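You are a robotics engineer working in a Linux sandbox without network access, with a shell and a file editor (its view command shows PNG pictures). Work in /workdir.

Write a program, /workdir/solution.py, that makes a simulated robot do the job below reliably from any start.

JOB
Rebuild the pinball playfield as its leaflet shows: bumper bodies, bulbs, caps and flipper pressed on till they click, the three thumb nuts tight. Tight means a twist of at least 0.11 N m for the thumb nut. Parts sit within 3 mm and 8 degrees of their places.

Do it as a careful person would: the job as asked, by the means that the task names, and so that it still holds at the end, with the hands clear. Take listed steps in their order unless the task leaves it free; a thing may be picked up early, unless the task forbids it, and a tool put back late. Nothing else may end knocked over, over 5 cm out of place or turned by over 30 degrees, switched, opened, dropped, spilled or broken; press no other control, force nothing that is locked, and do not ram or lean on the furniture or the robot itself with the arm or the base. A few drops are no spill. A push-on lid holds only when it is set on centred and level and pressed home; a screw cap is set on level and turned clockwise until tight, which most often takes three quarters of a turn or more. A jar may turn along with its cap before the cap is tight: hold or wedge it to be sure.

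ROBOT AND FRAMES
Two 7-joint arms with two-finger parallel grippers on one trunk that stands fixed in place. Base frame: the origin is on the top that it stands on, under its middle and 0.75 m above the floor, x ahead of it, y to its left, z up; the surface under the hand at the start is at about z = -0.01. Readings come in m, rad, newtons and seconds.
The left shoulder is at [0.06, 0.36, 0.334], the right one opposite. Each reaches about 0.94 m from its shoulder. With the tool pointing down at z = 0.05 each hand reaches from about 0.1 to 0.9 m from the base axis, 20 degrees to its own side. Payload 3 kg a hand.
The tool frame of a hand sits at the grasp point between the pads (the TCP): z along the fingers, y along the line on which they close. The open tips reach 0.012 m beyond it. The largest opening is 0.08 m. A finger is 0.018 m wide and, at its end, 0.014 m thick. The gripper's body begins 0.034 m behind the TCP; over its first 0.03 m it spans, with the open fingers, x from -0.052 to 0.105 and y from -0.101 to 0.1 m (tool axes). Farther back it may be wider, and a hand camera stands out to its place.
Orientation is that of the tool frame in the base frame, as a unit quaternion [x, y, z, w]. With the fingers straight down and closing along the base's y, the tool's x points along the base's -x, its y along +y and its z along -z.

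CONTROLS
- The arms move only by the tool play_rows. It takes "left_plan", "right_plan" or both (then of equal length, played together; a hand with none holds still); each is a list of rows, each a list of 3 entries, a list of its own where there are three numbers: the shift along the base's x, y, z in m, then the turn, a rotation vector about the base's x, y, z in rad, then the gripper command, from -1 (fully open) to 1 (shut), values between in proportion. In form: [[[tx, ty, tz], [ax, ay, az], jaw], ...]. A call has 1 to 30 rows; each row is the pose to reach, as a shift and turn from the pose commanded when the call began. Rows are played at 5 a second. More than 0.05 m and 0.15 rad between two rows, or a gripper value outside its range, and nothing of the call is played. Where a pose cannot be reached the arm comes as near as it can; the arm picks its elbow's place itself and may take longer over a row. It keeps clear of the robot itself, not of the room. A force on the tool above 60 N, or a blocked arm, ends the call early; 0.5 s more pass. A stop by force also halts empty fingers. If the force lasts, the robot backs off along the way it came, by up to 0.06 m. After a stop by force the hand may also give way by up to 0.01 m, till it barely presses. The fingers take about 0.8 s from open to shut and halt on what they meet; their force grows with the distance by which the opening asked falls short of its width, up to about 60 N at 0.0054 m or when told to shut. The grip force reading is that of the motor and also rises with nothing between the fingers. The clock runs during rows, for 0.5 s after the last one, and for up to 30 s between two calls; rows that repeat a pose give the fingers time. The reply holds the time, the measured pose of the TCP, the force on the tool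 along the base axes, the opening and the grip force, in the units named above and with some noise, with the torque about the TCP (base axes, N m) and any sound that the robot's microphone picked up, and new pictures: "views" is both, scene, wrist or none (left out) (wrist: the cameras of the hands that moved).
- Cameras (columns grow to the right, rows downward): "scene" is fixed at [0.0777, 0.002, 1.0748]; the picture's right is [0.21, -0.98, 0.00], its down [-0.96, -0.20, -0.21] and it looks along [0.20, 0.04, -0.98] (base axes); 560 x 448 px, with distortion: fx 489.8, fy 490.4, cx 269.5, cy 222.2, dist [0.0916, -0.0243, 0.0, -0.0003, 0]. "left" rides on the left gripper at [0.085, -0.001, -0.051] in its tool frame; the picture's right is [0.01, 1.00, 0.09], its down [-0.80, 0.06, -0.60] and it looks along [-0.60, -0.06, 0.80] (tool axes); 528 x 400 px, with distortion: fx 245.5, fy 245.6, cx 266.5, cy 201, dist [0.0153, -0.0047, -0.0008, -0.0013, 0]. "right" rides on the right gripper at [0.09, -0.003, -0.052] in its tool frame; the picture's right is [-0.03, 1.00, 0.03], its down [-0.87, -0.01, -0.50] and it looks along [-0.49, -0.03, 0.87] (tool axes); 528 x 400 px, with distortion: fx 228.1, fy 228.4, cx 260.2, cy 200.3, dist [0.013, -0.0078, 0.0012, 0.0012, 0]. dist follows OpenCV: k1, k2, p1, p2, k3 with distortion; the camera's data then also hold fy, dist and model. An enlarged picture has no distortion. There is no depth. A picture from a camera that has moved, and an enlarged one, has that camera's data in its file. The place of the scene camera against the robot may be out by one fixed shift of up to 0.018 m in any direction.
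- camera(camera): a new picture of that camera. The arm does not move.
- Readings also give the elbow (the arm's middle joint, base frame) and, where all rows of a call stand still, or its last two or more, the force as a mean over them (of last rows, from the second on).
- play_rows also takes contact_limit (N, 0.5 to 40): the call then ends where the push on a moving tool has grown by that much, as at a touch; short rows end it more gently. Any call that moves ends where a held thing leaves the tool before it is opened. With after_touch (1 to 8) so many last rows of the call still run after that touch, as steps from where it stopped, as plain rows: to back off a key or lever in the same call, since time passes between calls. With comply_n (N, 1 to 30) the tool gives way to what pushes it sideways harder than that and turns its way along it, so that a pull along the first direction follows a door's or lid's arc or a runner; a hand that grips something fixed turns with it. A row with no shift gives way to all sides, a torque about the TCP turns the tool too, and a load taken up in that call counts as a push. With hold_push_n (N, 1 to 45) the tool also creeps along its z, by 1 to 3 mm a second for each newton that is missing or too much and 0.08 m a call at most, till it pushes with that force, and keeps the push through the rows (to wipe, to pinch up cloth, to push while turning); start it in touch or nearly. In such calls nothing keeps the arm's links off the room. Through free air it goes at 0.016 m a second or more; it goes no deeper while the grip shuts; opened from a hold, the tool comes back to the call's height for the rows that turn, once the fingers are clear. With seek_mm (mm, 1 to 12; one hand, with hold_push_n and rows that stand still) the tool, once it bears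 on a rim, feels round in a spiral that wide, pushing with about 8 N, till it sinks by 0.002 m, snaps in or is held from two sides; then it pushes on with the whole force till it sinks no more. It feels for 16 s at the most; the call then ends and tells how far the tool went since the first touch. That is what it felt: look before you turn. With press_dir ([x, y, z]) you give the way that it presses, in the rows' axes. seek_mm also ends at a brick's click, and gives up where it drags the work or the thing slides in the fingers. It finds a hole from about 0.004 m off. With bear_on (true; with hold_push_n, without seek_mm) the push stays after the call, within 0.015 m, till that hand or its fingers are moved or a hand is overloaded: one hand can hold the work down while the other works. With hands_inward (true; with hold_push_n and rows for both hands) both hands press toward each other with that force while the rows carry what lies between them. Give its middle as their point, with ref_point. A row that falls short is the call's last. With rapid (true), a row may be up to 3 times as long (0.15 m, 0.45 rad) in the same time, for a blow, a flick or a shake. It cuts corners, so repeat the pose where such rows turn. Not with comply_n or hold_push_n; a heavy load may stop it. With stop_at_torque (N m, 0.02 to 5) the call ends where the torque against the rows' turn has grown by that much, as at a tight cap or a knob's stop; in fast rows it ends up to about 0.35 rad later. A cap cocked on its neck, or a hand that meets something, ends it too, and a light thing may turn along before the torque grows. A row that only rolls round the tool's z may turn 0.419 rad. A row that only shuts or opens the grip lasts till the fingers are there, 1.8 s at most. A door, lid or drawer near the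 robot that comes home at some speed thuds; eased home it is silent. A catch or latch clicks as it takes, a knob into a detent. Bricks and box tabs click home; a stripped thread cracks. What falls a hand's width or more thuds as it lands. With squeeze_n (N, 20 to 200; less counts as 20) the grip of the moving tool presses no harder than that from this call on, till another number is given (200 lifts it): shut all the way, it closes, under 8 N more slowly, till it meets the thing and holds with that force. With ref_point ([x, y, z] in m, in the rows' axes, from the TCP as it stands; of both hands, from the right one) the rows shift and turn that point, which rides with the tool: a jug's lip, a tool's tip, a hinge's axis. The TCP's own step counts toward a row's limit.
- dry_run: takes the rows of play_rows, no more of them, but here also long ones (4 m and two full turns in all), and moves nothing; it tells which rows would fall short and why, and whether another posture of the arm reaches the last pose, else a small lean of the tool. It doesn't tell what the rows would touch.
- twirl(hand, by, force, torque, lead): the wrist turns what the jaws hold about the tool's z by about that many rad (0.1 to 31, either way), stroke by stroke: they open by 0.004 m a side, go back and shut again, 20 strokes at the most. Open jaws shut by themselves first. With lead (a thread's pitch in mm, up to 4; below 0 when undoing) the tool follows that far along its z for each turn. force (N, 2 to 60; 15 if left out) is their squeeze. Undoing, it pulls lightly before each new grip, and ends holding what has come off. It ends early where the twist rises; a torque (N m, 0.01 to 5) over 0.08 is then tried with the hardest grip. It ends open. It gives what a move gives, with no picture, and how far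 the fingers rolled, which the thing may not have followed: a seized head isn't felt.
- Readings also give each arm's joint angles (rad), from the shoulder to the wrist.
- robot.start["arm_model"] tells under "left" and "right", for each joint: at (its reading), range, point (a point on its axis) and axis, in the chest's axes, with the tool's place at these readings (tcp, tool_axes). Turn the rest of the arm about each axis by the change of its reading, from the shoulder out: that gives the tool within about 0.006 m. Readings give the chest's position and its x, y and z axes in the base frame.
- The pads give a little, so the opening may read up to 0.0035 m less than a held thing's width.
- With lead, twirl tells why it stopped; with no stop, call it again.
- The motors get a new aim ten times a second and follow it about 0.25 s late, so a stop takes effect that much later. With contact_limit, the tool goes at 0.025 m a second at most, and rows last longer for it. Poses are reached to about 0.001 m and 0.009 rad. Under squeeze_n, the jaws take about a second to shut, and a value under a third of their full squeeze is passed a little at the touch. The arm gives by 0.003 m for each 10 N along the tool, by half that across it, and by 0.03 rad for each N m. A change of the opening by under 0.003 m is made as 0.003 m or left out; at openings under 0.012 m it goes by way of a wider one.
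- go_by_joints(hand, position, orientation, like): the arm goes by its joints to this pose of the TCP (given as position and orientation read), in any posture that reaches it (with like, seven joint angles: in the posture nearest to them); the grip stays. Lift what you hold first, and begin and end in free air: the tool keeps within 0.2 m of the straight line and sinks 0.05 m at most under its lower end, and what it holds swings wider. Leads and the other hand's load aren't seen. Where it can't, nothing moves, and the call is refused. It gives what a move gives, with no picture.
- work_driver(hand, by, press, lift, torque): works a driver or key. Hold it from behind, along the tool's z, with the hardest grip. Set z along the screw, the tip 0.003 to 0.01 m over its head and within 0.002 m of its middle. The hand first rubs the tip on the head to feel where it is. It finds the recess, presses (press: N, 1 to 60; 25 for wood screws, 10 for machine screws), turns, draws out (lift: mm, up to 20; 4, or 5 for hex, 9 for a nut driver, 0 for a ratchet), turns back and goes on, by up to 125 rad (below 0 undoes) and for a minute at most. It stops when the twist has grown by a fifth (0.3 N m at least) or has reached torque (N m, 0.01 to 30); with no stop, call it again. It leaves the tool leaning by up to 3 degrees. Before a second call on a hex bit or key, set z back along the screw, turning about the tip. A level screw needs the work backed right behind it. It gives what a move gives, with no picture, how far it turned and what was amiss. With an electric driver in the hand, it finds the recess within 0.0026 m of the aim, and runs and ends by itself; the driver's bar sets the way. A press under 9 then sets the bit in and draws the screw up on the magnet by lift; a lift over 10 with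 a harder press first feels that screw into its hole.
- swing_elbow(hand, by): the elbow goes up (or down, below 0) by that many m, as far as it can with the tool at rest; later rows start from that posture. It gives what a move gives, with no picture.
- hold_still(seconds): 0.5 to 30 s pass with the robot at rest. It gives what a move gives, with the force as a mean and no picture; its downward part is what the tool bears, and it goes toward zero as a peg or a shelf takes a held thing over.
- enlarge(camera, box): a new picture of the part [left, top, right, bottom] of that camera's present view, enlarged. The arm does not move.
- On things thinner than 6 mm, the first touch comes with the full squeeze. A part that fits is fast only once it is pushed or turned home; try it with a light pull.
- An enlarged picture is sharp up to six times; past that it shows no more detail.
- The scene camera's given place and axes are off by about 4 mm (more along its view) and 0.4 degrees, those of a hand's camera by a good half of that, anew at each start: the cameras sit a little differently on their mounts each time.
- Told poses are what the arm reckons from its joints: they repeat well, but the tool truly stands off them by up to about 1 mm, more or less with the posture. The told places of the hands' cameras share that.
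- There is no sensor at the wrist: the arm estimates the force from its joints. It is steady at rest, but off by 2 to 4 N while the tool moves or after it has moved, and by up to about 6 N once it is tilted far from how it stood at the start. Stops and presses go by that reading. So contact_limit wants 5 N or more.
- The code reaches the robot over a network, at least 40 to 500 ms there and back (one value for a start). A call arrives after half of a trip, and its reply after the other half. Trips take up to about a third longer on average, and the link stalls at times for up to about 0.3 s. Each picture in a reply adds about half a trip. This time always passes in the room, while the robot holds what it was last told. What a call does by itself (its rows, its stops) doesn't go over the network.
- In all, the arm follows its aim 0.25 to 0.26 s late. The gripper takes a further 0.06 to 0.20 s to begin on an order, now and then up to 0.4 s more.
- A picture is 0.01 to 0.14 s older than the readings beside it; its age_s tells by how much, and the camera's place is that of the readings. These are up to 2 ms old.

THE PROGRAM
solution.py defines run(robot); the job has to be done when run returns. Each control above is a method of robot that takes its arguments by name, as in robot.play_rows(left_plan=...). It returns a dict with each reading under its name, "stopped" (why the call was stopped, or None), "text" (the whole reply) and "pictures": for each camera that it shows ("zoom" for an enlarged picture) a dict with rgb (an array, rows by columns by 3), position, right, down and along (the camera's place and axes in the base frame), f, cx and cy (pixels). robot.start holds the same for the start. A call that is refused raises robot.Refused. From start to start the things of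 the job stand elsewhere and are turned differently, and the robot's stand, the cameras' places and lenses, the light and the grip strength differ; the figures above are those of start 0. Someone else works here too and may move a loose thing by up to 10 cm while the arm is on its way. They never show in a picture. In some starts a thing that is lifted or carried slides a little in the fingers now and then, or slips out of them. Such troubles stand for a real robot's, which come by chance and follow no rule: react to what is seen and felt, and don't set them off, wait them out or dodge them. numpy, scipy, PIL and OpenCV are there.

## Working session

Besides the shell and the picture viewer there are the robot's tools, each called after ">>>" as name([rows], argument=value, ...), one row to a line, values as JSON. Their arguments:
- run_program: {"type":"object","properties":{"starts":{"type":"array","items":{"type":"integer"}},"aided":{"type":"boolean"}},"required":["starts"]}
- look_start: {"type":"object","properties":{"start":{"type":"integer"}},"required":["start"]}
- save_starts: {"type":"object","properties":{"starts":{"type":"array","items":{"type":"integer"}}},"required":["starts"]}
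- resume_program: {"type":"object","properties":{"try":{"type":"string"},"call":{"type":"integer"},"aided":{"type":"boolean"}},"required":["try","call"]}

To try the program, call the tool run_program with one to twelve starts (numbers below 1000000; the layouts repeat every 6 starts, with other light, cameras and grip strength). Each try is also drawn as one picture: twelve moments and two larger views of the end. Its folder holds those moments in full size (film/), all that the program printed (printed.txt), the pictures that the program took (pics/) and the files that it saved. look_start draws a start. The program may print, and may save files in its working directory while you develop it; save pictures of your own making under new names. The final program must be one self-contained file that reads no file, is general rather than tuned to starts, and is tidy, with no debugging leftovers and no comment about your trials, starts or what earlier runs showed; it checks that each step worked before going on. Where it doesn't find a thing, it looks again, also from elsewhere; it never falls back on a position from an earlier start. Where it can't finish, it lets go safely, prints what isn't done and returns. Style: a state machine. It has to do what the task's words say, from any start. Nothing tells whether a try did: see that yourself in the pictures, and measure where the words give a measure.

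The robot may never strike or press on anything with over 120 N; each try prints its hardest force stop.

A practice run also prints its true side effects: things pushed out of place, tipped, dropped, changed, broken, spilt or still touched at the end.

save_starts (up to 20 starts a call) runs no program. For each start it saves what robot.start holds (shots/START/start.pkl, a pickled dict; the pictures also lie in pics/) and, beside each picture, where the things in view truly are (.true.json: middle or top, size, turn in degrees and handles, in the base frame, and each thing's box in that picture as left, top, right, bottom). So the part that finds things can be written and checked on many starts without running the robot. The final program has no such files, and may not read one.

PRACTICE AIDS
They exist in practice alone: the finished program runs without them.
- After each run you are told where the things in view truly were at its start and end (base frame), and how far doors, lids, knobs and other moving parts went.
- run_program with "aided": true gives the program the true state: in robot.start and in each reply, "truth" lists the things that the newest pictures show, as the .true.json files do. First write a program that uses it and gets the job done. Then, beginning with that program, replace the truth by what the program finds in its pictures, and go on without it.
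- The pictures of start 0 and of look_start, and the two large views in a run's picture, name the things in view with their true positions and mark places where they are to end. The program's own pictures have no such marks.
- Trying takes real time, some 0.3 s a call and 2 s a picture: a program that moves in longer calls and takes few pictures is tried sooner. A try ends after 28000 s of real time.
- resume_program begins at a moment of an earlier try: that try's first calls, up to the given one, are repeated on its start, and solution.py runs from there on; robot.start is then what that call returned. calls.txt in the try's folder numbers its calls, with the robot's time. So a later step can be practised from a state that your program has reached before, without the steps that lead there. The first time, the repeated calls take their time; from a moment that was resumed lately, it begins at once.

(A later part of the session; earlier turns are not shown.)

```bash
cd /workdir && cat src/e_scene.py src/f_plan.py
```

```text
# ---------------------------------------------------------------------------
# What is known of the table
# ---------------------------------------------------------------------------

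@dataclass(eq=False)
class Thing:
    name: str
    shape: Shape
    pose: np.ndarray
    colour: str = ""
    loose: bool = False

    @property
    def centre(self):
        return apply(self.pose, self.shape.centre)


class Terrain:
    """Height maps of the things, each grown sideways by a margin: the hand has to stay above them."""

    MARGINS = {1: 8.0, 3: 3.0, 6: 1.0, 12: 0.0}     # margin: what it costs to have no more than that
    CORNER, CELLS = np.array([-100, -750]), (1500, 1100)

    def __init__(self, table, things, arms):
        heights = np.full(self.CELLS, table, np.float32)
        faces = np.vstack([apply(thing.pose, thing.shape.triangles) for thing in things])
        faces = faces[np.cross(faces[:, 1] - faces[:, 0], faces[:, 2] - faces[:, 0])[:, 2] > 0.01]
        tops, corners = faces[..., 2].max(1), np.round(faces[..., :2] - self.CORNER).astype(np.int32)
        for i in np.argsort(tops):
            cv2.fillConvexPoly(heights, corners[i], float(tops[i]))
        for centre, radius in [((0, 0), 55)] + [(arm.shoulder[:2], 75) for arm in arms]:
            cv2.circle(heights, tuple(int(c) for c in centre - self.CORNER), radius, 400.0, -1)
        self.maps, last = {}, 0
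        for margin in self.MARGINS:
            disc = cv2.getStructuringElement(cv2.MORPH_ELLIPSE, (2 * (margin - last) + 1,) * 2)
            heights = self.maps[margin] = cv2.dilate(heights, disc)
            last = margin

    def depth(self, points, margin):
        """How far the deepest of the points lies under the terrain."""
        cols, rows = np.round(points[:, :2] - self.CORNER).astype(int).T
        ground = self.maps[margin][rows.clip(0, self.CELLS[0] - 1), cols.clip(0, self.CELLS[1] - 1)]
        return (ground - points[:, 2]).max()

    def hand_depth(self, arm, tool, opening, margin):
        finger = arm.finger_points + (0, opening / 2, 0)
        return max(self.depth(apply(tool, np.r_[finger, finger * (1, -1, 1)]), margin),
                   self.depth(apply(tool, arm.body_points), margin) + 1 + margin / 2)

    def tightness(self, arm, tool, opening):
        """A cost that grows as the hand has less room and is infinite where it has none."""
        for margin in sorted(self.MARGINS, reverse=True):
            if self.hand_depth(arm, tool, opening, margin) <= 0:
                return self.MARGINS[margin]
        return np.inf


class Scene:
    def __init__(self, board, scale, arms):
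        self.scale, self.arms = scale, arms
        self.board = Thing("playfield", Shape(*playfield(), scale), board)
        self.table = board[2, 3] - BOARD_HEIGHT * scale
        self.cruise = board[2, 3] + 71 * scale + 20         # over the finished bumpers
        self.shapes = {name: Shape(kind.solids, kind.marks, scale) for name, kind in KINDS.items()}
        self.things = [self.board]
        self._terrain = None, None

    def on_board(self, at, board=None):
        """The pose of a nominal place in the playfield's frame."""
        return (self.board.pose if board is None else board) @ pose(*(self.scale * np.array(at, float)))

    def named(self, name):
        return [thing for thing in self.things if thing.name == name]

    def spares(self, step):
        return [thing for thing in self.named(step.name) if thing.loose and thing.colour == step.colour]

    def missing(self):
        """The (name, colour) of each sort of part of which too few are known."""
        wanted = [(step.name, step.colour) for step in LEAFLET_STEPS]
        known = [(thing.name, thing.colour) for thing in self.things]
        return [sort for sort in dict.fromkeys(wanted) if known.count(sort) < wanted.count(sort)]

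    def blockers(self, but=None):
        return [(thing.shape, thing.pose) for thing in self.things if thing is not but]

    def terrain(self, but=None):
        things = [thing for thing in self.things if thing is not but]
        key = b"".join(thing.pose.tobytes() for thing in things)
        if key != self._terrain[0]:
            self._terrain = key, Terrain(self.table, things, self.arms)
        return self._terrain[1]

    def above(self, tool, load=None):
        """The tool pose raised till the hand and its load (points in its frame) can travel."""
        lowest = apply(tool, [(0, 0, TIP)] if load is None else np.r_[load, [(0, 0, TIP)]])[:, 2].min()
        return pose(z=max(0.0, self.cruise - lowest)) @ tool

    def route(self, arm, goal, part=None, load=None):
        """Straight up, then round the shoulder and over whatever is tall, to a goal in free air."""
        start, terrain = self.above(arm.tool, load), self.terrain(part)
        change = abs(arm.to_polar(goal) - arm.to_polar(start))
        knots = [start] + arm.arc(start, goal, int(max(len(line(start, goal)), change[3] / 7, change[1] / 4.5)) + 1)
        lifts = np.array([max(0.0, terrain.hand_depth(arm, knot, 80, 12) + 5) for knot in knots])
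        apart = abs(np.subtract.outer(np.arange(len(knots)), np.arange(len(knots))))
        lifts = (lifts.clip(0, 200) - 25 * (apart - 1).clip(0)).max(1)
        knots = [arm.tool] + [pose(z=lift) @ knot for lift, knot in zip(lifts, knots)] + [goal]
        return [frame for a, b in zip(knots, knots[1:]) for frame in line(a, b, 48.0)]


# ---------------------------------------------------------------------------
# Choosing a part, a hand and a grip
# ---------------------------------------------------------------------------

@dataclass
class Plan:
    cost: float
    arm: Arm
    part: Thing
    hold: np.ndarray            # the tool's pose in the part's frame
    width: float
    opening: float
    goal: np.ndarray = None     # the pose that the part is brought to
    mounts: bool = True         # False: it is only set down, for a better grip

    @property
    def load(self):
        return apply(inv(self.hold), self.part.shape.corners)


class Planner:
    def __init__(self, scene, step, active):
        self.scene, self.step, self.kind, self.active = scene, step, KINDS[step.name], active
        self._costs = {}

    def pose_cost(self, arm, tool, opening, part):
        key = arm.name, id(part), round(opening), (tool.round(2) + 0.0).tobytes()
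        if key not in self._costs:
            cost = arm.strain(tool)
            self._costs[key] = cost + self.scene.terrain(part).tightness(arm, tool, opening) if cost < np.inf else cost
        return self._costs[key]

    def holds(self, pitches):
        """Each way to hold the part: the tool's pose in its frame, the width, and a cost."""
        for rank, grip in enumerate(self.kind.grips):
            x, y, z = self.scene.scale * np.array(grip.at)
            for across, half, pitch in itertools.product(grip.across, (-90, 90), pitches):
                pad = 8 * np.cos(np.radians(pitch)) + 9 * abs(np.sin(np.radians(pitch)))
                hold = pose(x, y, z + pad, across + half) @ DOWN @ pose(pitch=pitch) @ pose(z=8 - TIP)
                off_axis = abs(wrap(across, 180)) / 90 if self.kind.period == 180 else 0
                yield hold, self.scene.scale * grip.width, abs(pitch) / 5 + 2 * rank + off_axis

    def picks(self, part, frame, pitches):
        for arm, (hold, width, cost) in itertools.product(self.scene.arms, list(self.holds(pitches))):
            tool = frame @ hold
            room, opening = min((self.pose_cost(arm, tool, opening, part) + extra, opening)
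                                for opening, extra in ((min(width + 13, 80), 0), (width + 6, 1.5)))
            if room < np.inf:
                eye = apply(pose(z=25) @ tool, arm.mount[:3, 3])
                unseen = hidden(apply(frame, part.shape.corners[::5]), eye, self.scene.blockers(part)[:3]).mean()
                swing = abs(arm.to_polar(tool)[3] - arm.to_polar(arm.tool)[3]) / 300 + 0.5 * (arm is not self.active)
                yield Plan(cost + room + 3 * unseen + swing, arm, part, hold, width, opening)

    def with_goal(self, plan, frame, goal, mounts):
        arm, tool = plan.arm, goal @ plan.hold
        cost = plan.cost + self.pose_cost(arm, tool, plan.width + 6, plan.part)
        if cost < np.inf:
            cost += abs(arm.to_polar(tool)[3] - arm.to_polar(frame @ plan.hold)[3]) / 200
        return Plan(cost, arm, plan.part, plan.hold, plan.width, plan.opening, goal, mounts)

    def mountings(self, part, frame):
        seat = self.scene.on_board(self.step.seat)
        goals = [seat @ pose(yaw=yaw) for yaw in range(0, 360, self.kind.period)]
        picks = sorted(self.picks(part, frame, (0,)), key=lambda plan: plan.cost)
        plans = []
        for pick in picks:
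            options = [self.with_goal(pick, frame, goal, True) for goal in goals]
            for plan in options:
                outward = unit(seat[:3, 3] - self.scene.board.pose[:3, 3]) @ -(plan.goal @ plan.hold)[:3, 0]
                plan.cost += 0.5 * max(0.0, outward) * (self.step.seat[:2] in STUDS)
            plans += sorted(options, key=lambda plan: plan.cost)[:2]
        return [plan for plan in plans if plan.cost < np.inf]

    def free_poses(self, part):
        """Clear places on the table from which the part can be mounted."""
        scene, terrain = self.scene, self.scene.terrain(part)
        ground = np.vstack([circle(r, scene.table + 1) for r in np.arange(4, part.shape.radius + 22, 6)])
        spots = []
        for x, y in itertools.product(range(-330, 331, 30), range(-270, 151, 30)):
            spot = scene.on_board((x, y, -BOARD_HEIGHT))
            spans = sorted(norm(spot[:2, 3] - arm.shoulder[:2]) for arm in scene.arms)
            if spot[0, 3] > 170 and terrain.depth(ground + (*spot[:2, 3], 0), 12) < 0:
                spots.append((max(0, 360 - spans[0]) + max(0, spans[1] - 650) + 0.1 * np.hypot(x, y), spot))
        chosen = []
        for _, spot in sorted(spots, key=lambda s: s[0]):
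            if len(chosen) < 3 and all(norm(spot[:3, 3] - other[:3, 3]) > 100 for other in chosen):
                chosen.append(spot)
        for spot in chosen:
            for yaw in (0,) if self.kind.period == ROUND else range(0, self.kind.period, 30):
                frame = spot @ pose(yaw=yaw) @ pose(*-part.shape.centre[:2])
                cost = min((plan.cost for plan in self.mountings(part, frame)), default=np.inf)
                for turn in range(0, 360, max(self.kind.period, 45)) if cost < np.inf else ():
                    yield frame @ pose(yaw=turn), cost

    def set_downs(self, part):
        goals = list(self.free_poses(part))
        for pick in self.picks(part, part.pose, (0, -20, 20, -40)) if goals else ():
            options = [self.with_goal(pick, part.pose, goal, False) for goal, _ in goals]
            for plan, (_, later) in zip(options, goals):
                plan.cost += later / 2
            best = min(options, key=lambda plan: plan.cost)
            if best.cost < np.inf:
                yield best

    def plans(self):
        """The plans worth a dry run, best first."""
        parts = self.scene.spares(self.step)
        direct = sorted((p for part in parts for p in self.mountings(part, part.pose)), key=lambda p: p.cost)
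        yield from self.varied([plan for plan in direct if plan.cost < 12])
        yield from self.varied(sorted((p for part in parts for p in self.set_downs(part)), key=lambda p: p.cost))
        yield from self.varied([plan for plan in direct if plan.cost >= 12])

    @staticmethod
    def varied(plans):
        """Skip plans that differ little from one that was tried before."""
        tried = []
        for plan in plans:
            ends = plan.part.pose @ plan.hold, plan.goal @ plan.hold
            if not any(plan.arm is arm and plan.part is part
                       and all(norm(turn_between(a, b)) < 0.3 for a, b in zip(ends, others))
                       for arm, part, others in tried):
                tried.append((plan.arm, plan.part, ends))
                yield plan

    def in_reach(self, plan):
        arm, above = plan.arm, self.scene.above
        pick, place = plan.part.pose @ plan.hold, plan.goal @ plan.hold
        lifted = above(pick, plan.load)
        return arm.can_follow([above(arm.tool)] + arm.arc(above(arm.tool), above(pick), 6) + [pick, lifted]
                              + arm.arc(lifted, above(place, plan.load), 6) + [place])
```

```bash
cd /workdir && cat src/g_job.py
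```

```text
# ---------------------------------------------------------------------------
# The state machine: each state is a method that returns the next state
# ---------------------------------------------------------------------------

ON_TABLE = (5, 5, 0.7, 0.5, 0.5, 8)         # spreads for fit_shape
NEAR_ZONES = ((-240, 170), (-250, -20), (-150, -190), (80, -190), (270, -110), (260, 70))
FAR_ZONES = ((0, 0), (0, 140), (-400, 150), (-400, -60), (-300, -220), (0, -260), (230, -260), (430, -120),
             (430, 100))
SURE = 0.7
TRIES = 6


class Job:
    def __init__(self, robot):
        self.arms = self.left, self.right = Arm(robot, "left"), Arm(robot, "right")
        self.arm = None             # the arm at work; the other one is parked
        self.scene = None
        self.steps = list(LEAFLET_STEPS)
        self.tries = 0
        self.plan = None
        self.in_hand = None         # the held part's pose in the tool frame
        self.goal = None            # where the held part is to go, as seen from close by

    @property
    def step(self):
        return self.steps[0]

    @property
    def kind(self):
        return KINDS[self.step.name]

    def run(self):
        state = self.find_playfield
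        while state:
            try:
                state = state()
            except Trouble as trouble:
                print(f"{state.__name__}: {trouble}")
                self.tries += 1
                state = self.report if state == self.finish else self.recover if self.tries < TRIES else self.finish

    # Moving about

    def travel(self, goal):
        arm = self.arm
        if self.scene is None:
            path = [frame for a, b in itertools.pairwise([arm.tool] + arm.arc(arm.tool, goal, 8)) for frame in line(a, b)]
        elif self.in_hand is None:
            path = self.scene.route(arm, goal)
        else:
            path = self.scene.route(arm, goal, self.plan.part, apply(self.in_hand, self.plan.part.shape.corners))
        arm.play(path)
        self.check_grip()
        if norm(arm.tool[:3, 3] - goal[:3, 3]) > 15 or norm(turn_between(arm.tool, goal)) > 0.1:
            raise Trouble(f"the {arm.name} hand did not arrive ({arm.stopped})")

    def park(self):
        arm = self.arm
        self.travel(arm.from_polar((420, 25 * arm.side, 360, 20 * arm.side, 0, 0, 0)))
        if abs(arm.joints[2]) > 0.6:
            natural = (-np.radians(25 * arm.side), -0.3, 0, 2.4, 0, 1.0, np.radians(-25 * arm.side))
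            arm.call("go_by_joints", hand=arm.name, position=(arm.tool[:3, 3] / 1000).tolist(), like=list(natural),
                     orientation=Rotation.from_matrix(arm.tool[:3, :3]).as_quat().tolist())

    def use(self, arm):
        if self.arm not in (None, arm):
            self.park()
        self.arm = arm

    def view_from_above(self, point, distance, again=0):
        """Bring a camera over a point; with again, from another side. Tells whether it could."""
        options = []
        for arm, roll, tilt in itertools.product(self.arms, range(-135, 136, 45), (12, -15)):
            tool = arm.aimed(point, distance, roll, tilt)
            if tool[2, 3] > self.scene.cruise + TIP:
                swing = abs(arm.side * roll - arm.to_polar(arm.tool)[3])
                cost = arm.strain(tool) + 3 * self.scene.terrain().tightness(arm, pose(z=-15) @ tool, 80)
                options.append((cost + abs(swing - 90 * again) / 100 + 2 * (arm is not self.arm) + (tilt < 0), arm, tool))
        for cost, arm, tool in sorted(options, key=lambda option: option[0])[:6]:
            if cost < np.inf:
                self.use(arm)
                if arm.can_follow(arm.arc(self.scene.above(arm.tool), tool, 6)):
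                    arm.set_opening(80)
                    self.travel(tool)
                    return True
        return False

    # Finding things

    def best_fit(self, shape, view, guesses, reach, spread, but=None, least=0.7):
        blockers = self.arm.fingers() + (self.scene.blockers(but) if self.scene else [])
        fits = [fit_shape(shape, [view], frame, spread, max(1.5, shape.radius / 20), blockers, least=least)
                for frame in search_shape(shape, view, guesses, reach, blockers)]
        return max(fits, key=lambda fit: fit.support, default=Fit(guesses[0]))

    def find_playfield(self):
        for self.arm in self.arms:
            self.arm.move(pose(min(0, 470 - self.arm.tool[0, 3]), 0, max(0, 380 - self.arm.tool[2, 3])) @ self.arm.tool)
        self.arm = self.left
        shape = Shape(*playfield())
        for arm, x, y in ((self.right, 400, 20), (self.right, 400, -160), (self.left, 400, 180), (self.left, 500, 0)):
            self.use(arm)
            self.travel(arm.aimed((x, y, 30), 400, 75, 5))
            view = arm.look((x, y, 30), 230)
            guesses = [pose(x, y, z, yaw) for z in (5, 30, 55) for yaw in range(0, 360, 5)]
            fit = self.best_fit(shape, view, guesses, 140, (10, 10, 30, 0.5, 0.5, 5))
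            if fit.support > 0.6:
                self.scene = Scene(fit.pose, 1.0, self.arms)
                return self.measure_playfield
        raise Trouble("the playfield is not in sight")

    def measure_playfield(self):
        """One picture can't tell size from distance: a second one from elsewhere does."""
        arm, board = self.arm, self.scene.board
        eye = apply(arm.tool, arm.mount[:3, 3])
        self.travel(arm.aimed(board.pose[:3, 3], 340, 75, -20))
        view = arm.look(board.pose[:3, 3], 150)
        options = []
        for scale in np.arange(0.85, 1.16, 0.03):
            guess = pose(*((scale - 1) * (board.pose[:3, 3] - eye))) @ board.pose
            fit = fit_shape(Shape(*playfield(), scale), [view], guess, (3, 3, 3, 0.5, 0.5, 0.5), 6, arm.fingers())
            options.append((fit.support - norm(fit.pose[:3, 3] - guess[:3, 3]) / 20, scale, fit))
        _, scale, fit = max(options, key=lambda option: option[0])
        if fit.support < 0.6:
            raise Trouble("the playfield was not seen a second time")
        self.scene = Scene(pose(*fit.pose[:3, 3], yaw_of(fit.pose)), scale, self.arms)
        return self.calibrate

    def calibrate(self):
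        """Solve for both cameras' mounts and the playfield's pose and size, from views all round it."""
        scene, board = self.scene, self.scene.board
        corners = scene.scale * rect(200, 160, 0)
        seen = []
        for arm in (self.arm, *(other for other in self.arms if other is not self.arm)):
            self.use(arm)
            for distance, roll, tilt in ((260, 130, -25), (200, 70, 0), (350, 10, 15), (250, -40, -25), (220, -110, 5)):
                tool = arm.aimed(board.pose[:3, 3], distance, roll, tilt)
                if arm.strain(tool) + scene.terrain().tightness(arm, pose(z=-15) @ tool, 80) > 8:
                    continue
                self.travel(tool)
                view = arm.look(board.pose[:3, 3], 125)
                fit = fit_shape(board.shape, [view], board.pose, (9, 9, 9, 2, 2, 2), 9, arm.fingers())
                fit = fit_shape(board.shape, [view], fit.pose, (9, 9, 9, 2, 2, 2), 2, arm.fingers())
                if fit.support > 0.6:
                    seen.append((arm, camera_pose(view.picture), apply(inv(view.camera) @ fit.pose, corners)))

        def unpack(x):
            mounts = {arm: twist(six * (1, 1, 1, 1e-3, 1e-3, 1e-3)) for arm, six in zip(self.arms, (x[5:11], x[11:]))}
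            return pose(*x[:3]) @ board.pose @ pose(yaw=x[3]), 1 + x[4] / 100, mounts

        def misfit(x):
            frame, size, mounts = unpack(x)
            gaps = [apply(camera @ mounts[arm], size * local) - apply(frame, size * corners) for arm, camera, local in seen]
            return np.r_[np.ravel(gaps), x[5:] / 10]

        if any(sum(arm is other for other, _, _ in seen) < 3 for arm in self.arms):
            raise Trouble("too few views of the playfield to calibrate the cameras")
        solution = least_squares(misfit, np.zeros(17), loss="soft_l1", f_scale=0.5)
        frame, size, mounts = unpack(solution.x)
        for arm in self.arms:
            arm.correction = mounts[arm]
        self.scene = Scene(frame, scene.scale * size, self.arms)
        return self.find_leaflet

    def find_leaflet(self):
        scene, arm = self.scene, self.arm
        behind = scene.on_board((-50, 190, -BOARD_HEIGHT))
        guesses = [behind @ pose(yaw=yaw) for yaw in (0, -6, 6)]
        shapes = [Shape(LEAFLET, (), size) for size in np.arange(0.91, 1.16, 0.03)]
        for roll in (90, 60, 120):
            self.travel(arm.aimed(behind[:3, 3], 450, roll, -20))
            view = arm.look(behind[:3, 3], 1000)
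            fits = {shape: self.best_fit(shape, view, guesses, 140, (30, 30, 1, 0.3, 0.3, 2)) for shape in shapes}
            shape, fit = max(fits.items(), key=lambda item: item[1].support)
            if fit.support > 0.55:
                scene.things.append(Thing("leaflet", shape, fit.pose))
                return self.find_tray
        raise Trouble("the leaflet, which the hands have to keep clear of, was not found")

    def find_tray(self):
        scene = self.scene
        shape = Shape(TRAY, (), scene.scale)
        for again, zone in itertools.product((0, 1), NEAR_ZONES[::-1]):
            spot = scene.on_board((*zone, -BOARD_HEIGHT))
            if self.view_from_above(spot[:3, 3], 340, again):
                guesses = [spot @ pose(yaw=yaw) for yaw in range(0, 360, 5)]
                view = self.arm.look(spot[:3, 3], 170)
                fit = self.best_fit(shape, view, guesses, 90, (10, 10, 0.3, 0.1, 0.1, 5))
                if fit.support > 0.4:
                    scene.things.append(Thing("tray", shape, pose(*fit.pose[:2, 3], scene.table, yaw_of(fit.pose))))
                    self.look_in_tray()
                    return self.survey
        raise Trouble("the tray was not found")

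    def look_in_tray(self):
        scene = self.scene
        for name, colour in scene.missing():
            for slot in TRAY_SLOTS.get(name, ()):
                frame = scene.on_board(slot, scene.named("tray")[0].pose)
                if all(norm(thing.pose[:3, 3] - frame[:3, 3]) > 10 for thing in scene.named(name)):
                    self.identify({(name, colour): [frame]}, 5, (3, 3, 0.7, 0.5, 0.5, 0.3), least=0.4)

    def lying_poses(self, name, point):
        """The poses in which a part may lie with its middle over a point of its support."""
        shape, period = self.scene.shapes[name], KINDS[name].period
        rests = [pose()]
        if name == "shield":
            rests += [pose(z=10 * self.scene.scale), pose(z=5 * self.scene.scale)]
        yaws = (0,) if period == ROUND else range(0, period, 6)
        start = yaw_of(self.scene.board.pose)
        return [pose(*point, start + yaw) @ rest @ pose(*-shape.centre[:2]) for rest in rests for yaw in yaws]

    def identify(self, guesses, reach, spread=None, least=0.7):
        """Look closely at a place, and note the sort of part, out of those guessed, that lies there."""
        scene = self.scene
        shapes = {sort: scene.shapes[sort[0]] for sort in guesses}
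        sort = max(shapes, key=lambda s: shapes[s].radius)
        view = self.arm.look(apply(guesses[sort][0], shapes[sort].centre), 1.2 * shapes[sort].radius + reach + 4)
        fits = {}
        for sort, shape in shapes.items():
            loose = (5, 5, 6, 8, 8, 8) if sort[0] == "shield" else ON_TABLE
            fits[sort] = self.best_fit(shape, view, guesses[sort], reach, spread or loose, least=least)
        (name, colour), fit = max(fits.items(), key=lambda item: item[1].support)
        part = Thing(name, scene.shapes[name], fit.pose, colour, loose=True)
        if (fit.support > (0.55 if spread else SURE) and colour_share(view, part.shape, part.pose, colour) > 0.15
                and all(norm(part.centre - other.centre) > 8 for other in scene.named(name))):
            scene.things.append(part)

    def look_over(self, point):
        """Search the table round a point for the parts that are missing."""
        scene, arm = self.scene, self.arm
        view = arm.look(point, 160)
        for colour in dict.fromkeys(colour for _, colour in scene.missing()):
            shape = next(scene.shapes[name] for name, other in scene.missing() if other == colour)
            looks = 0
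            for pixel in colour_blobs(view, colour, min(shape.radius, 25) * view.pixels_per_mm(point)):
                sorts = [sort for sort in scene.missing() if sort[1] == colour]
                spot = view.on_level(pixel, scene.table + max(0.7 * shape.top, 12))
                if (sorts and looks < 6 and norm(spot - point) < 230
                        and not hidden(spot[None], view.eye, arm.fingers() + scene.blockers())[0]):
                    looks += 1
                    ground = (*spot[:2], scene.table)
                    self.identify({sort: self.lying_poses(sort[0], ground) for sort in sorts}, 8 + 0.4 * shape.radius)

    def search(self, zones, wanted, again=0):
        spots = [self.scene.on_board((*zone, -BOARD_HEIGHT))[:3, 3] for zone in zones]
        while spots and wanted():
            spots.sort(key=lambda spot: -norm(spot[:2] - self.arm.tool[:2, 3]))
            spot = spots.pop()
            if self.view_from_above(spot, 330, again):
                self.look_over(spot)

    def survey(self):
        self.search(NEAR_ZONES, self.scene.missing)
        return self.choose

    def find_part(self):
        def wanted():
            return not self.scene.spares(self.step)

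        for again in (0, 1):
            if wanted() and self.step.name in TRAY_SLOTS:
                if self.view_from_above(self.scene.named("tray")[0].centre, 300, again):
                    self.look_in_tray()
            self.search(NEAR_ZONES, wanted, again)
            self.search(FAR_ZONES, wanted, again)
        if wanted():
            print(f"no {self.step.colour} {self.step.name} was found")
            return self.finish
        return self.choose

    # Taking a part

    def choose(self):
        if not self.steps:
            return self.finish
        if not self.scene.spares(self.step):
            return self.find_part
        planner = Planner(self.scene, self.step, self.arm)
        for plan in itertools.islice(planner.plans(), 60):
            self.use(plan.arm)
            if planner.in_reach(plan):
                self.plan = plan
                return self.approach
        raise Trouble(f"no hand can take the {self.step.name}")

    def approach(self):
        """Come down over the part, looking at it twice on the way: it may have been moved."""
        scene, arm, plan, part = self.scene, self.arm, self.plan, self.plan.part
        spread = (3, 3, 4, 4, 4, 5) if part.name == "shield" else (3, 3, 1, 0.7, 0.7, 0.01 if self.unturned else 5)
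        arm.set_opening(plan.opening)
        self.travel(scene.above(part.pose @ plan.hold))
        views = []
        for last in (False, True):
            views.append(arm.look(part.centre, 1.2 * part.shape.radius + 8))
            fit = self.best_fit(part.shape, views[-1], [part.pose], 5, spread, part, least=0.4)
            if fit.support < 0.45:
                return self.look_again
            if norm(fit.pose[:3, 3] - part.pose[:3, 3]) > 4:
                part.pose = fit.pose
                raise Trouble(f"the {part.name} is not where it was")
            if last:
                fit = fit_shape(part.shape, views, fit.pose, spread, 1.5, arm.fingers() + scene.blockers(part))
            part.pose = fit.pose
            tool = part.pose @ plan.hold
            over = apply(part.pose, part.shape.corners)[:, 2].max() - (tool[2, 3] - TIP) + (3 if last else 10)
            if not arm.move(pose(z=over) @ tool, 15.0):
                raise Trouble(f"the hand met something over the {part.name}")
        return self.grip

    @property
    def unturned(self):
        return self.kind.period == ROUND or self.step.name == "ring"

    def look_again(self):
        part = self.plan.part
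        self.scene.things.remove(part)
        spot = np.r_[part.centre[:2], self.scene.table]
        if self.view_from_above(spot, 330):
            self.look_over(spot)
        raise Trouble(f"the {part.name} had left its place")

    def grip(self):
        arm, plan, part = self.arm, self.plan, self.plan.part
        tool = part.pose @ plan.hold
        if not arm.move(tool, 5.0, contact_limit=9) and arm.tool[2, 3] > tool[2, 3] + 2:
            raise Trouble(f"the fingers met something beside the {part.name}")
        arm.set_opening(0)
        arm.stay(2, squeeze_n=200)
        self.in_hand = inv(arm.tool) @ part.pose
        self.in_hand[1, 3] = inv(plan.hold)[1, 3]
        self.check_grip()
        arm.rise(8 - min(0.0, part.shape.corners[:, 2].min()), 8.0)
        self.check_grip()
        return self.carry

    def check_grip(self):
        if self.in_hand is not None and self.arm.width < min(self.plan.width - 5, 0.6 * self.plan.width):
            self.in_hand = None
            self.scene.things.remove(self.plan.part)
            raise Slipped(f"the {self.step.name} is not between the fingers")

    def carry(self):
        self.travel(self.scene.above(self.plan.goal @ self.plan.hold, self.plan.load))
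        self.see_held_part()
        return self.align if self.plan.mounts else self.set_down

    def see_held_part(self):
        """Measure how the part sits between the fingers."""
        arm, part = self.arm, self.plan.part
        view = arm.look(apply(arm.tool @ self.in_hand, part.shape.centre), 1.15 * part.shape.radius + 7)
        view = View(view.picture, inv(arm.tool) @ view.camera)
        fingers = [(shape, inv(arm.tool) @ frame) for shape, frame in arm.fingers() + self.scene.blockers(part)]
        spread = (1.5, 0.5, 0.5, 1, 3, 0.01 if self.kind.period == ROUND else 3)
        starts = [self.in_hand] + [pose(x) @ self.in_hand for x in (-2, 2)]
        fit = max((fit_shape(part.shape, [view], start, spread, 1.2, fingers, self.in_hand) for start in starts),
                  key=lambda f: f.support)
        if fit.support > 0.4:
            self.in_hand = fit.pose
        part.pose = arm.tool @ self.in_hand

    def set_down(self):
        arm, tool = self.arm, self.plan.goal @ inv(self.in_hand)
        arm.move(pose(z=15) @ tool, 15.0)
        arm.move(pose(z=-3) @ tool, 2.0, contact_limit=6)
        self.check_grip()
        self.let_go()
        self.plan.part.pose = self.plan.goal
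        return self.choose

    def let_go(self):
        arm = self.arm
        self.ease_off()
        arm.set_opening(max(self.plan.width + 5, 14))
        arm.stay(2)
        self.in_hand = None
        arm.rise(25, 12.0)

    def ease_off(self):
        """Take back a push, so that the hand doesn't spring forward when it opens."""
        for _ in range(3):
            if self.arm.force[2] > 5:
                self.arm.rise(0.3 * (self.arm.force[2] - 1), 5.0)

    # Mounting it

    def gap(self):
        """How far the held part is above its seat."""
        return (self.arm.tool @ self.in_hand)[2, 3] - self.goal[2, 3]

    def see_seat(self):
        """Measure where the seat is from here: this cancels the errors of the arm and the camera."""
        scene, arm = self.scene, self.arm
        view = arm.look(scene.on_board((*self.step.seat[:2], 0))[:3, 3], 95)
        blockers = arm.fingers() + scene.blockers(scene.board)
        fit = fit_shape(scene.board.shape, [view], scene.board.pose, (1, 1, 1, 0.15, 0.15, 0.3), 2, blockers)
        if fit.support < 0.45:
            raise Trouble("the playfield is not where it was")
        self.goal = fit.pose @ inv(scene.board.pose) @ self.plan.goal

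    def lower_to(self, height, stride, **options):
        done = self.arm.move(pose(z=height) @ self.goal @ inv(self.in_hand), stride, **options)
        self.check_grip()
        return done

    def align(self):
        entry = self.kind.entry * self.scene.scale
        self.goal = self.plan.goal
        if not (self.lower_to(entry + 20, 15.0) and self.lower_to(entry + 8, 4.0, contact_limit=8)):
            raise Trouble("the hand met something over the seat")
        self.see_held_part()
        self.see_seat()
        for height in (4, 2):
            self.lower_to(entry + height, 2.0)
        return self.start_thread if self.step.name == "nut" else self.insert

    def insert(self):
        arm = self.arm
        arm.clicks = 0
        self.lower_to(-2, 3.0, contact_limit=8)
        arm.stay(8, hold_push_n=12)
        for _ in range(2):
            if self.gap() > (4 if self.kind.clicks else 2) and not arm.clicks:
                arm.stay(8, hold_push_n=20, seek_mm=3)
        self.check_grip()
        if self.gap() > (4 if self.kind.clicks else 2) and not arm.clicks:
            raise Trouble(f"the {self.step.name} stopped {self.gap():.0f} mm above its seat")
        return self.press if self.kind.clicks else self.release

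    def press(self):
        for force in (30, 45):
            if not self.arm.clicks:
                self.arm.stay(8, hold_push_n=force)
        if not self.arm.clicks:
            raise Trouble(f"the {self.step.name} did not click")
        return self.release

    def start_thread(self):
        self.lower_to(0, 1.5, contact_limit=6)
        self.arm.stay(4, hold_push_n=5)
        return self.tighten

    def tighten(self):
        arm = self.arm
        self.in_hand = None
        for _ in range(4):
            arm.call("twirl", hand=arm.name, by=24, force=20, torque=0.16, lead=1.0)
            if "twist" in str(arm.stopped):
                arm.set_opening(arm.width)
                arm.rise(25, 12.0)
                return self.verify
        raise Trouble("the nut did not come tight")

    def release(self):
        self.let_go()
        return self.verify

    def verify(self):
        part = self.plan.part
        view = self.arm.look(apply(self.goal, part.shape.centre), 1.2 * part.shape.radius + 8)
        fit = self.best_fit(part.shape, view, [self.goal], 3, (0.5, 0.5, 3, 2, 2, 0.01 if self.unturned else 3), part, least=0)
        part.pose, part.loose = self.plan.goal, False
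        self.steps.pop(0)
        self.tries = 0
        return self.choose

    # Trouble and the end

    def recover(self):
        if self.scene is None or not self.scene.named("tray"):
            self.scene = None
            return self.find_playfield
        self.ease_off()
        if self.in_hand is not None:
            self.arm.rise(self.kind.entry * self.scene.scale + 10, 6.0)
            return self.carry
        self.arm.move(self.scene.above(self.arm.tool), 20.0)
        return self.choose

    def finish(self):
        if self.in_hand is not None:
            self.let_go()
        self.park()
        return self.report

    def report(self):
        for step in self.steps:
            print(f"not done: {step}")


def run(robot):
    Job(robot).run()
```

```bash
cd /workdir && cat src/z_debug.py tools/rv.py tools/lg.sh tools/ed.py tools/build.py; ls runs tools
```

```text
# ======================= development wrapper (not in the final file) =======================
import pickle, time, traceback, base64, zlib
np.set_printoptions(precision=2, suppress=True, linewidth=200)
_LOG, _FITS, _STATE = [], [], dict(n=0, t=0.0, state="", step="")
_print = print; _PICS = {}; _EXTRA = {}
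def _log(*a): _LOG.append(" ".join(str(x) for x in a))
def print(*a): _print(f"[{_STATE['n']}]", *a); _log("!!", *a)
def _six(T): return np.r_[T[:3, 3], Rotation.from_matrix(T[:3, :3]).as_euler("ZYX", degrees=True)]
class _Robot:
    def __init__(s, r): s.r, s.start, s.Refused = r, r.start, r.Refused
    def __getattr__(s, name):
        def f(**k):
            _STATE["n"] += 1
            try: r = getattr(s.r, name)(**k)
            except s.Refused as e:
                _log(f" {_STATE['n']} {name} REFUSED {e}"); raise
            r.pop("truth", None)
            if name == "enlarge":
                r["pictures"]["zoom"]["n"] = _STATE["n"]; _PICS[_STATE["n"]] = {a: b for a, b in r["pictures"]["zoom"].items() if a != "rgb"} | dict(hand=k["camera"], tool=getattr(_STATE["job"], k["camera"]).tool, width=getattr(_STATE["job"], k["camera"]).width) if k["camera"] != "scene" else {a: b for a, b in r["pictures"]["zoom"].items() if a != "rgb"}; _log(f" {_STATE['n']} enlarge")
            elif name == "dry_run":
                _log(f" {_STATE['n']} dry", r["text"][:200].replace("\n", " "))
            elif "left_position" in r:
                h = k.get("hand") or ("left" if "left_plan" in k else "right"); rows = k.get(h + "_plan")
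                _STATE["t"] = r["t"]
                _log(f" {_STATE['n']} t{r['t']} {name[:5]} {h[0]}", (len(rows), (np.array(rows[-1][0]) * 1000).round(1).tolist()) if rows else "",
                     {a: b for a, b in k.items() if not a.endswith("_plan") and a not in ("hand", "position", "orientation", "like")} or "",
                     "P", (np.array(r[h + "_position"]) * 1000).round(1).tolist(), "F", r[h + "_force"], "w", round(r[h + "_grip_width"] * 1000, 1),
                     {a: str(b)[:230] for a, b in r.items() if b and not a.startswith(("left_", "right_", "chest")) and a not in ("text", "t", "pictures", "stopped")} or "",
                     ("STOP " + r["stopped"].replace("the force on the tool changed by as much as was asked; the commanded pose now lies on the row's line, as far along as the tool got", "contact")[:260]) if r["stopped"] else "")
            return r
        return f
_fit_shape = fit_shape
_NAMES = {}
def fit_shape(shape, views, start, spread, reach=1.5, blockers=(), prior=None, least=0.0):
    f = _fit_shape(shape, views, start, spread, reach, blockers, prior, least)
    job = _STATE["job"]
    def nm(sh):
        if sh is FINGER: return "finger"
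        for k, v in (job.scene.shapes.items() if job.scene else ()):
            if v is sh: return k
        return {1: "leaflet", 6: "tray"}.get(len(sh.solids), "playfield")
    rec = dict(name=nm(shape), state=_STATE["state"], step=_STATE["step"], views=[(v.picture["n"], v.camera) for v in views], start=start, prior=prior, pose=f.pose,
               support=f.support, spread=spread, reach=reach, blockers=[(nm(s), T) for s, T in blockers], radius=shape.radius, scale=job.scene.scale if job.scene else 1, tool=job.arm.tool)
    last = _FITS[-1] if _FITS else None
    if last and last["name"] == rec["name"] and [n for n, _ in last["views"]] == [n for n, _ in rec["views"]] and _LOG[-1].startswith("    fit"):
        if rec["support"] <= last["support"]: return f
        _FITS.pop(); _LOG.pop()
    _FITS.append(rec)
    ref = start if prior is None else prior
    _log(f"    fit#{len(_FITS) - 1} {rec['name']} {f.support:.2f}", _six(f.pose), "d", np.r_[apply(f.pose, shape.centre) - apply(ref, shape.centre), np.degrees(turn_between(ref, f.pose))])
    return f
_SNAPS = {}
def _snap(job):
    sc = job.scene
    return dict(corr=[a.correction for a in job.arms], mount=[a.mount for a in job.arms], jaw=[a.jaw for a in job.arms], arm=job.arm.name, scale=sc.scale, board=sc.board.pose,
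                leaflet=sc.named('leaflet')[0].shape.radius / 200, things=[(t.name, t.pose, t.colour, t.loose) for t in sc.things[1:]], left=len(job.steps), start=_STATE["start"])
def _wrap_state(name):
    g = getattr(Job, name)
    def w(self):
        _STATE["state"] = name; _STATE["step"] = str(self.step) if self.steps else ""
        if name == "choose": _SNAPS[_STATE["n"]] = _snap(self)
        _log(f"== {name} {_STATE['step']} (after call {_STATE['n']})"); t = time.process_time()
        out = g(self)
        if name == "calibrate": _log("   scale", self.scene.scale, _six(self.scene.board.pose), *[_six(a.correction) for a in self.arms])
        if name == "survey": _log("   missing", self.scene.missing())
        if name == "choose" and self.plan: _log("   plan", round(self.plan.cost, 1), self.plan.arm.name, "mounts" if self.plan.mounts else "SETDOWN", _six(self.plan.part.pose @ self.plan.hold @ DOWN), _six(self.plan.goal @ self.plan.hold @ DOWN), "cpu %.1f" % (time.process_time() - t))
        if name in ("align", "insert", "press", "start_thread") and self.in_hand is not None: _log("   off", _six(inv(self.goal) @ self.arm.tool @ self.in_hand))
        if name == "verify" and _FITS: _log("   seated", _six(inv(self.goal) @ _FITS[-1]["pose"]))
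        return out
    w.__name__ = name
    setattr(Job, name, w)
import inspect as _i, re as _re
for _n in _STATES: _wrap_state(_n)
def run(robot):
    r = _Robot(robot)
    try:
        if _RESUME:
            s = pickle.loads(zlib.decompress(base64.b64decode(_RESUME)))
            st = dict(s["start"]); st.update({k: v for k, v in robot.start.items() if k != "pictures"})
            st["pictures"] = {h: dict(p, rgb=np.zeros((400, 528, 3), np.uint8)) for h, p in s["start"]["pictures"].items()}
            if "left_position" not in robot.start: st.update({k: v for k, v in r.hold_still(seconds=0.5).items() if k != "pictures"})
            r.start = st
        _STATE["start"] = {k: v for k, v in r.start.items() if k not in ("pictures", "truth", "text")}
        _STATE["start"]["pictures"] = {h: {k: v for k, v in p.items() if k != "rgb"} for h, p in r.start["pictures"].items()}
        job = _STATE["job"] = Job(r)
        if _RESUME:
            for a, c, m, j in zip(job.arms, s["corr"], s["mount"], s["jaw"]): a.correction, a.mount, a.jaw = c, m, j
            job.arm = getattr(job, s["arm"]); sc = job.scene = Scene(s["board"], s["scale"], job.arms)
            sh = dict(sc.shapes, leaflet=Shape(LEAFLET, (), s['leaflet']), tray=Shape(TRAY, (), sc.scale))
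            sc.things += [Thing(n, sh[n], T, c, l) for n, T, c, l in s["things"]]
            job.steps = job.steps[len(job.steps) - s["left"]:]
            job.find_playfield = lambda: job.choose
        _HOOK(job)
        job.run()
    except BaseException:
        print(traceback.format_exc()[-1500:])
    finally:
        open("log.txt", "w").write("\n".join(_LOG)); pickle.dump(dict(fits=_FITS, snaps=_SNAPS, pics=_PICS, extra=_EXTRA), open("dbg.pkl", "wb"))
        _print("calls", _STATE["n"], "t", _STATE["t"], "cpu", round(time.process_time()))
from dev import *
import os
class Run:
    def __init__(s,name):
        s.d=glob.glob(f'/workdir/runs/{name}')[0]; D=pickle.load(open(s.d+'/dbg.pkl','rb')); s.fits,s.snaps=D['fits'],D['snaps']; s.meta=D.get('pics')
        ns=[int(l.split()[0]) for l in open(s.d+'/log.txt') if l.strip().endswith('enlarge')]
        fs=sorted(glob.glob(s.d+'/pics/*_zoom.png'),key=lambda f:int(os.path.basename(f).split('_')[0]))
        if len(fs)>len(ns): fs=fs[-len(ns):]
        s.file=dict(zip(ns,fs)); s._sh={}
    def pic(s,n):
        f=s.file[n]; p=dict(s.meta[n]) if s.meta else json.load(open(f[:-3]+'json')); p['rgb']=cv2.imread(f)[...,::-1].copy(); p['n']=n; return p
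    def views(s,i): return [View(s.pic(n),c) for n,c in s.fits[i]['views']]
    def shape(s,name,S):
        if (name,S) not in s._sh:
            s._sh[name,S]=FINGER if name=='finger' else Shape(*playfield(),S) if name=='playfield' else Shape(TRAY,(),S) if name=='tray' else Shape(LEAFLET,(),S) if name=='leaflet' else Shape(KINDS[name].solids,KINDS[name].marks,S)
        return s._sh[name,S]
    def blockers(s,i): f=s.fits[i]; return [(s.shape(n,f['scale']),T) for n,T in f['blockers']]
    def show(s,i,T=None,raw=False,j=-1):
        f=s.fits[i]; v=s.views(i)[j]
        im=v.rgb.copy() if raw else draw(v,[(s.shape(f['name'],f['scale']),f['pose'] if T is None else T)],s.blockers(i))
        cv2.putText(im,f"{s.d.split('/')[-1]} #{i} {f['name']} {f['state']} {f['support']:.2f}",(4,14),0,.45,(255,255,255),2); cv2.putText(im,f"{s.d.split('/')[-1]} #{i} {f['name']} {f['state']} {f['support']:.2f}",(4,14),0,.45,(0,0,0),1)
        return im
def grid(ims,cols=3,k=1.0,out='/tmp/v.png'):
    ims=[cv2.resize(im,(int(528*k),int(400*k)),interpolation=cv2.INTER_AREA) for im in ims]
    while len(ims)%cols: ims.append(0*ims[0])
    cv2.imwrite(out,np.vstack([np.hstack(ims[i:i+cols]) for i in range(0,len(ims),cols)])[...,::-1])
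if __name__=='__main__':
    # rv.py RUN items... (12 = fit, 12r = raw, c12 = call picture) [RUN items...] [k=0.7] [cols=3]
    ims=[];o=dict(k=1,cols=3)
    for a in sys.argv[1:]:
        if '=' in a: o[a.split('=')[0]]=float(a.split('=')[1])
        elif '_' in a: R=Run(a.replace('_','_start'))
        elif a[0]=='c': ims.append(R.pic(int(a[1:]))['rgb'])
        else: ims.append(R.show(int(a.rstrip('rf')),raw=a.endswith('r'),j=0 if 'f' in a else -1))
    grid(ims,min(len(ims),int(o['cols'])),o['k'])
#!/bin/bash
# lg.sh 011_0 from to
r=runs/${1/_/_start}/log.txt
awk -v a=$2 -v b=$3 '/^ [0-9]+ /{n=$1} n>=a && n<=b' $r | grep -v "enlarge$" | sed -E 's/\{"(left|right) joints allow[^]]*\]'"'"',? ?/{/; s/\{\}//; s/ +/ /g; s/(\.[0-9])[0-9]{3,}/\1/g' | cut -c1-${4:-230}
class F:
    def __init__(s,p): s.p='/workdir/src/'+p; s.s=open(s.p).read()
    def rep(s,a,b,n=1):
        assert s.s.count(a)==n,(a,s.s.count(a)); s.s=s.s.replace(a,b); s.w(); return s
    def between(s,a,b,new):
        i=s.s.index(a); j=s.s.index(b,i); s.s=s.s[:i]+new+s.s[j:]; s.w(); return s
    def w(s): open(s.p,'w').write(s.s)
#!/usr/bin/env python3
"""build.py [final] [hook=file] [resume=run:call]"""
import sys,glob,re,pickle,zlib,base64
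a=dict(x.split('=') if '=' in x else (x,1) for x in sys.argv[1:])
src=''.join(open(f).read() for f in sorted(glob.glob('/workdir/src/[0a-y]_*.py')))
if 'final' not in a:
    job=src[src.index('class Job'):]
    defs=set(re.findall(r'    def (\w+)\(self\):',job))-set(re.findall(r'@property\n    def (\w+)',job))
    states=sorted(d for d in defs if re.search(r'self\.%s\b(?!\()'%d,job))
    res=''
    if 'resume' in a:
        run,n=a['resume'].split(':'); res=base64.b64encode(zlib.compress(pickle.dumps(pickle.load(open(glob.glob(f'/workdir/runs/{run}*/dbg.pkl')[0],'rb'))['snaps'][int(n)]))).decode()
    src+=f'\n_STATES={states}\n_RESUME="{res}"\n'+(open(a['hook']).read() if 'hook' in a else 'def _HOOK(job): pass\n')+open('/workdir/src/z_debug.py').read()
open('/workdir/solution.py','w').write(src); print(len(src.split('\n')),'lines')
runs:
002_start1
003_start0
004_start0
005_start0
006_start0
007_start2
008_start0
009_start0
009_start1
009_start2
009_start3
009_start4
009_start5
010_start0
010_start2
010_start4
010_start5
011_start0
011_start1
011_start2
011_start3
011_start4
011_start5

tools:
base.py
build.py
bundle.py
dev.py
ed.py
edge.py
fitboard.py
lg.sh
mech.py
pm.py
rv.py
u.py
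```

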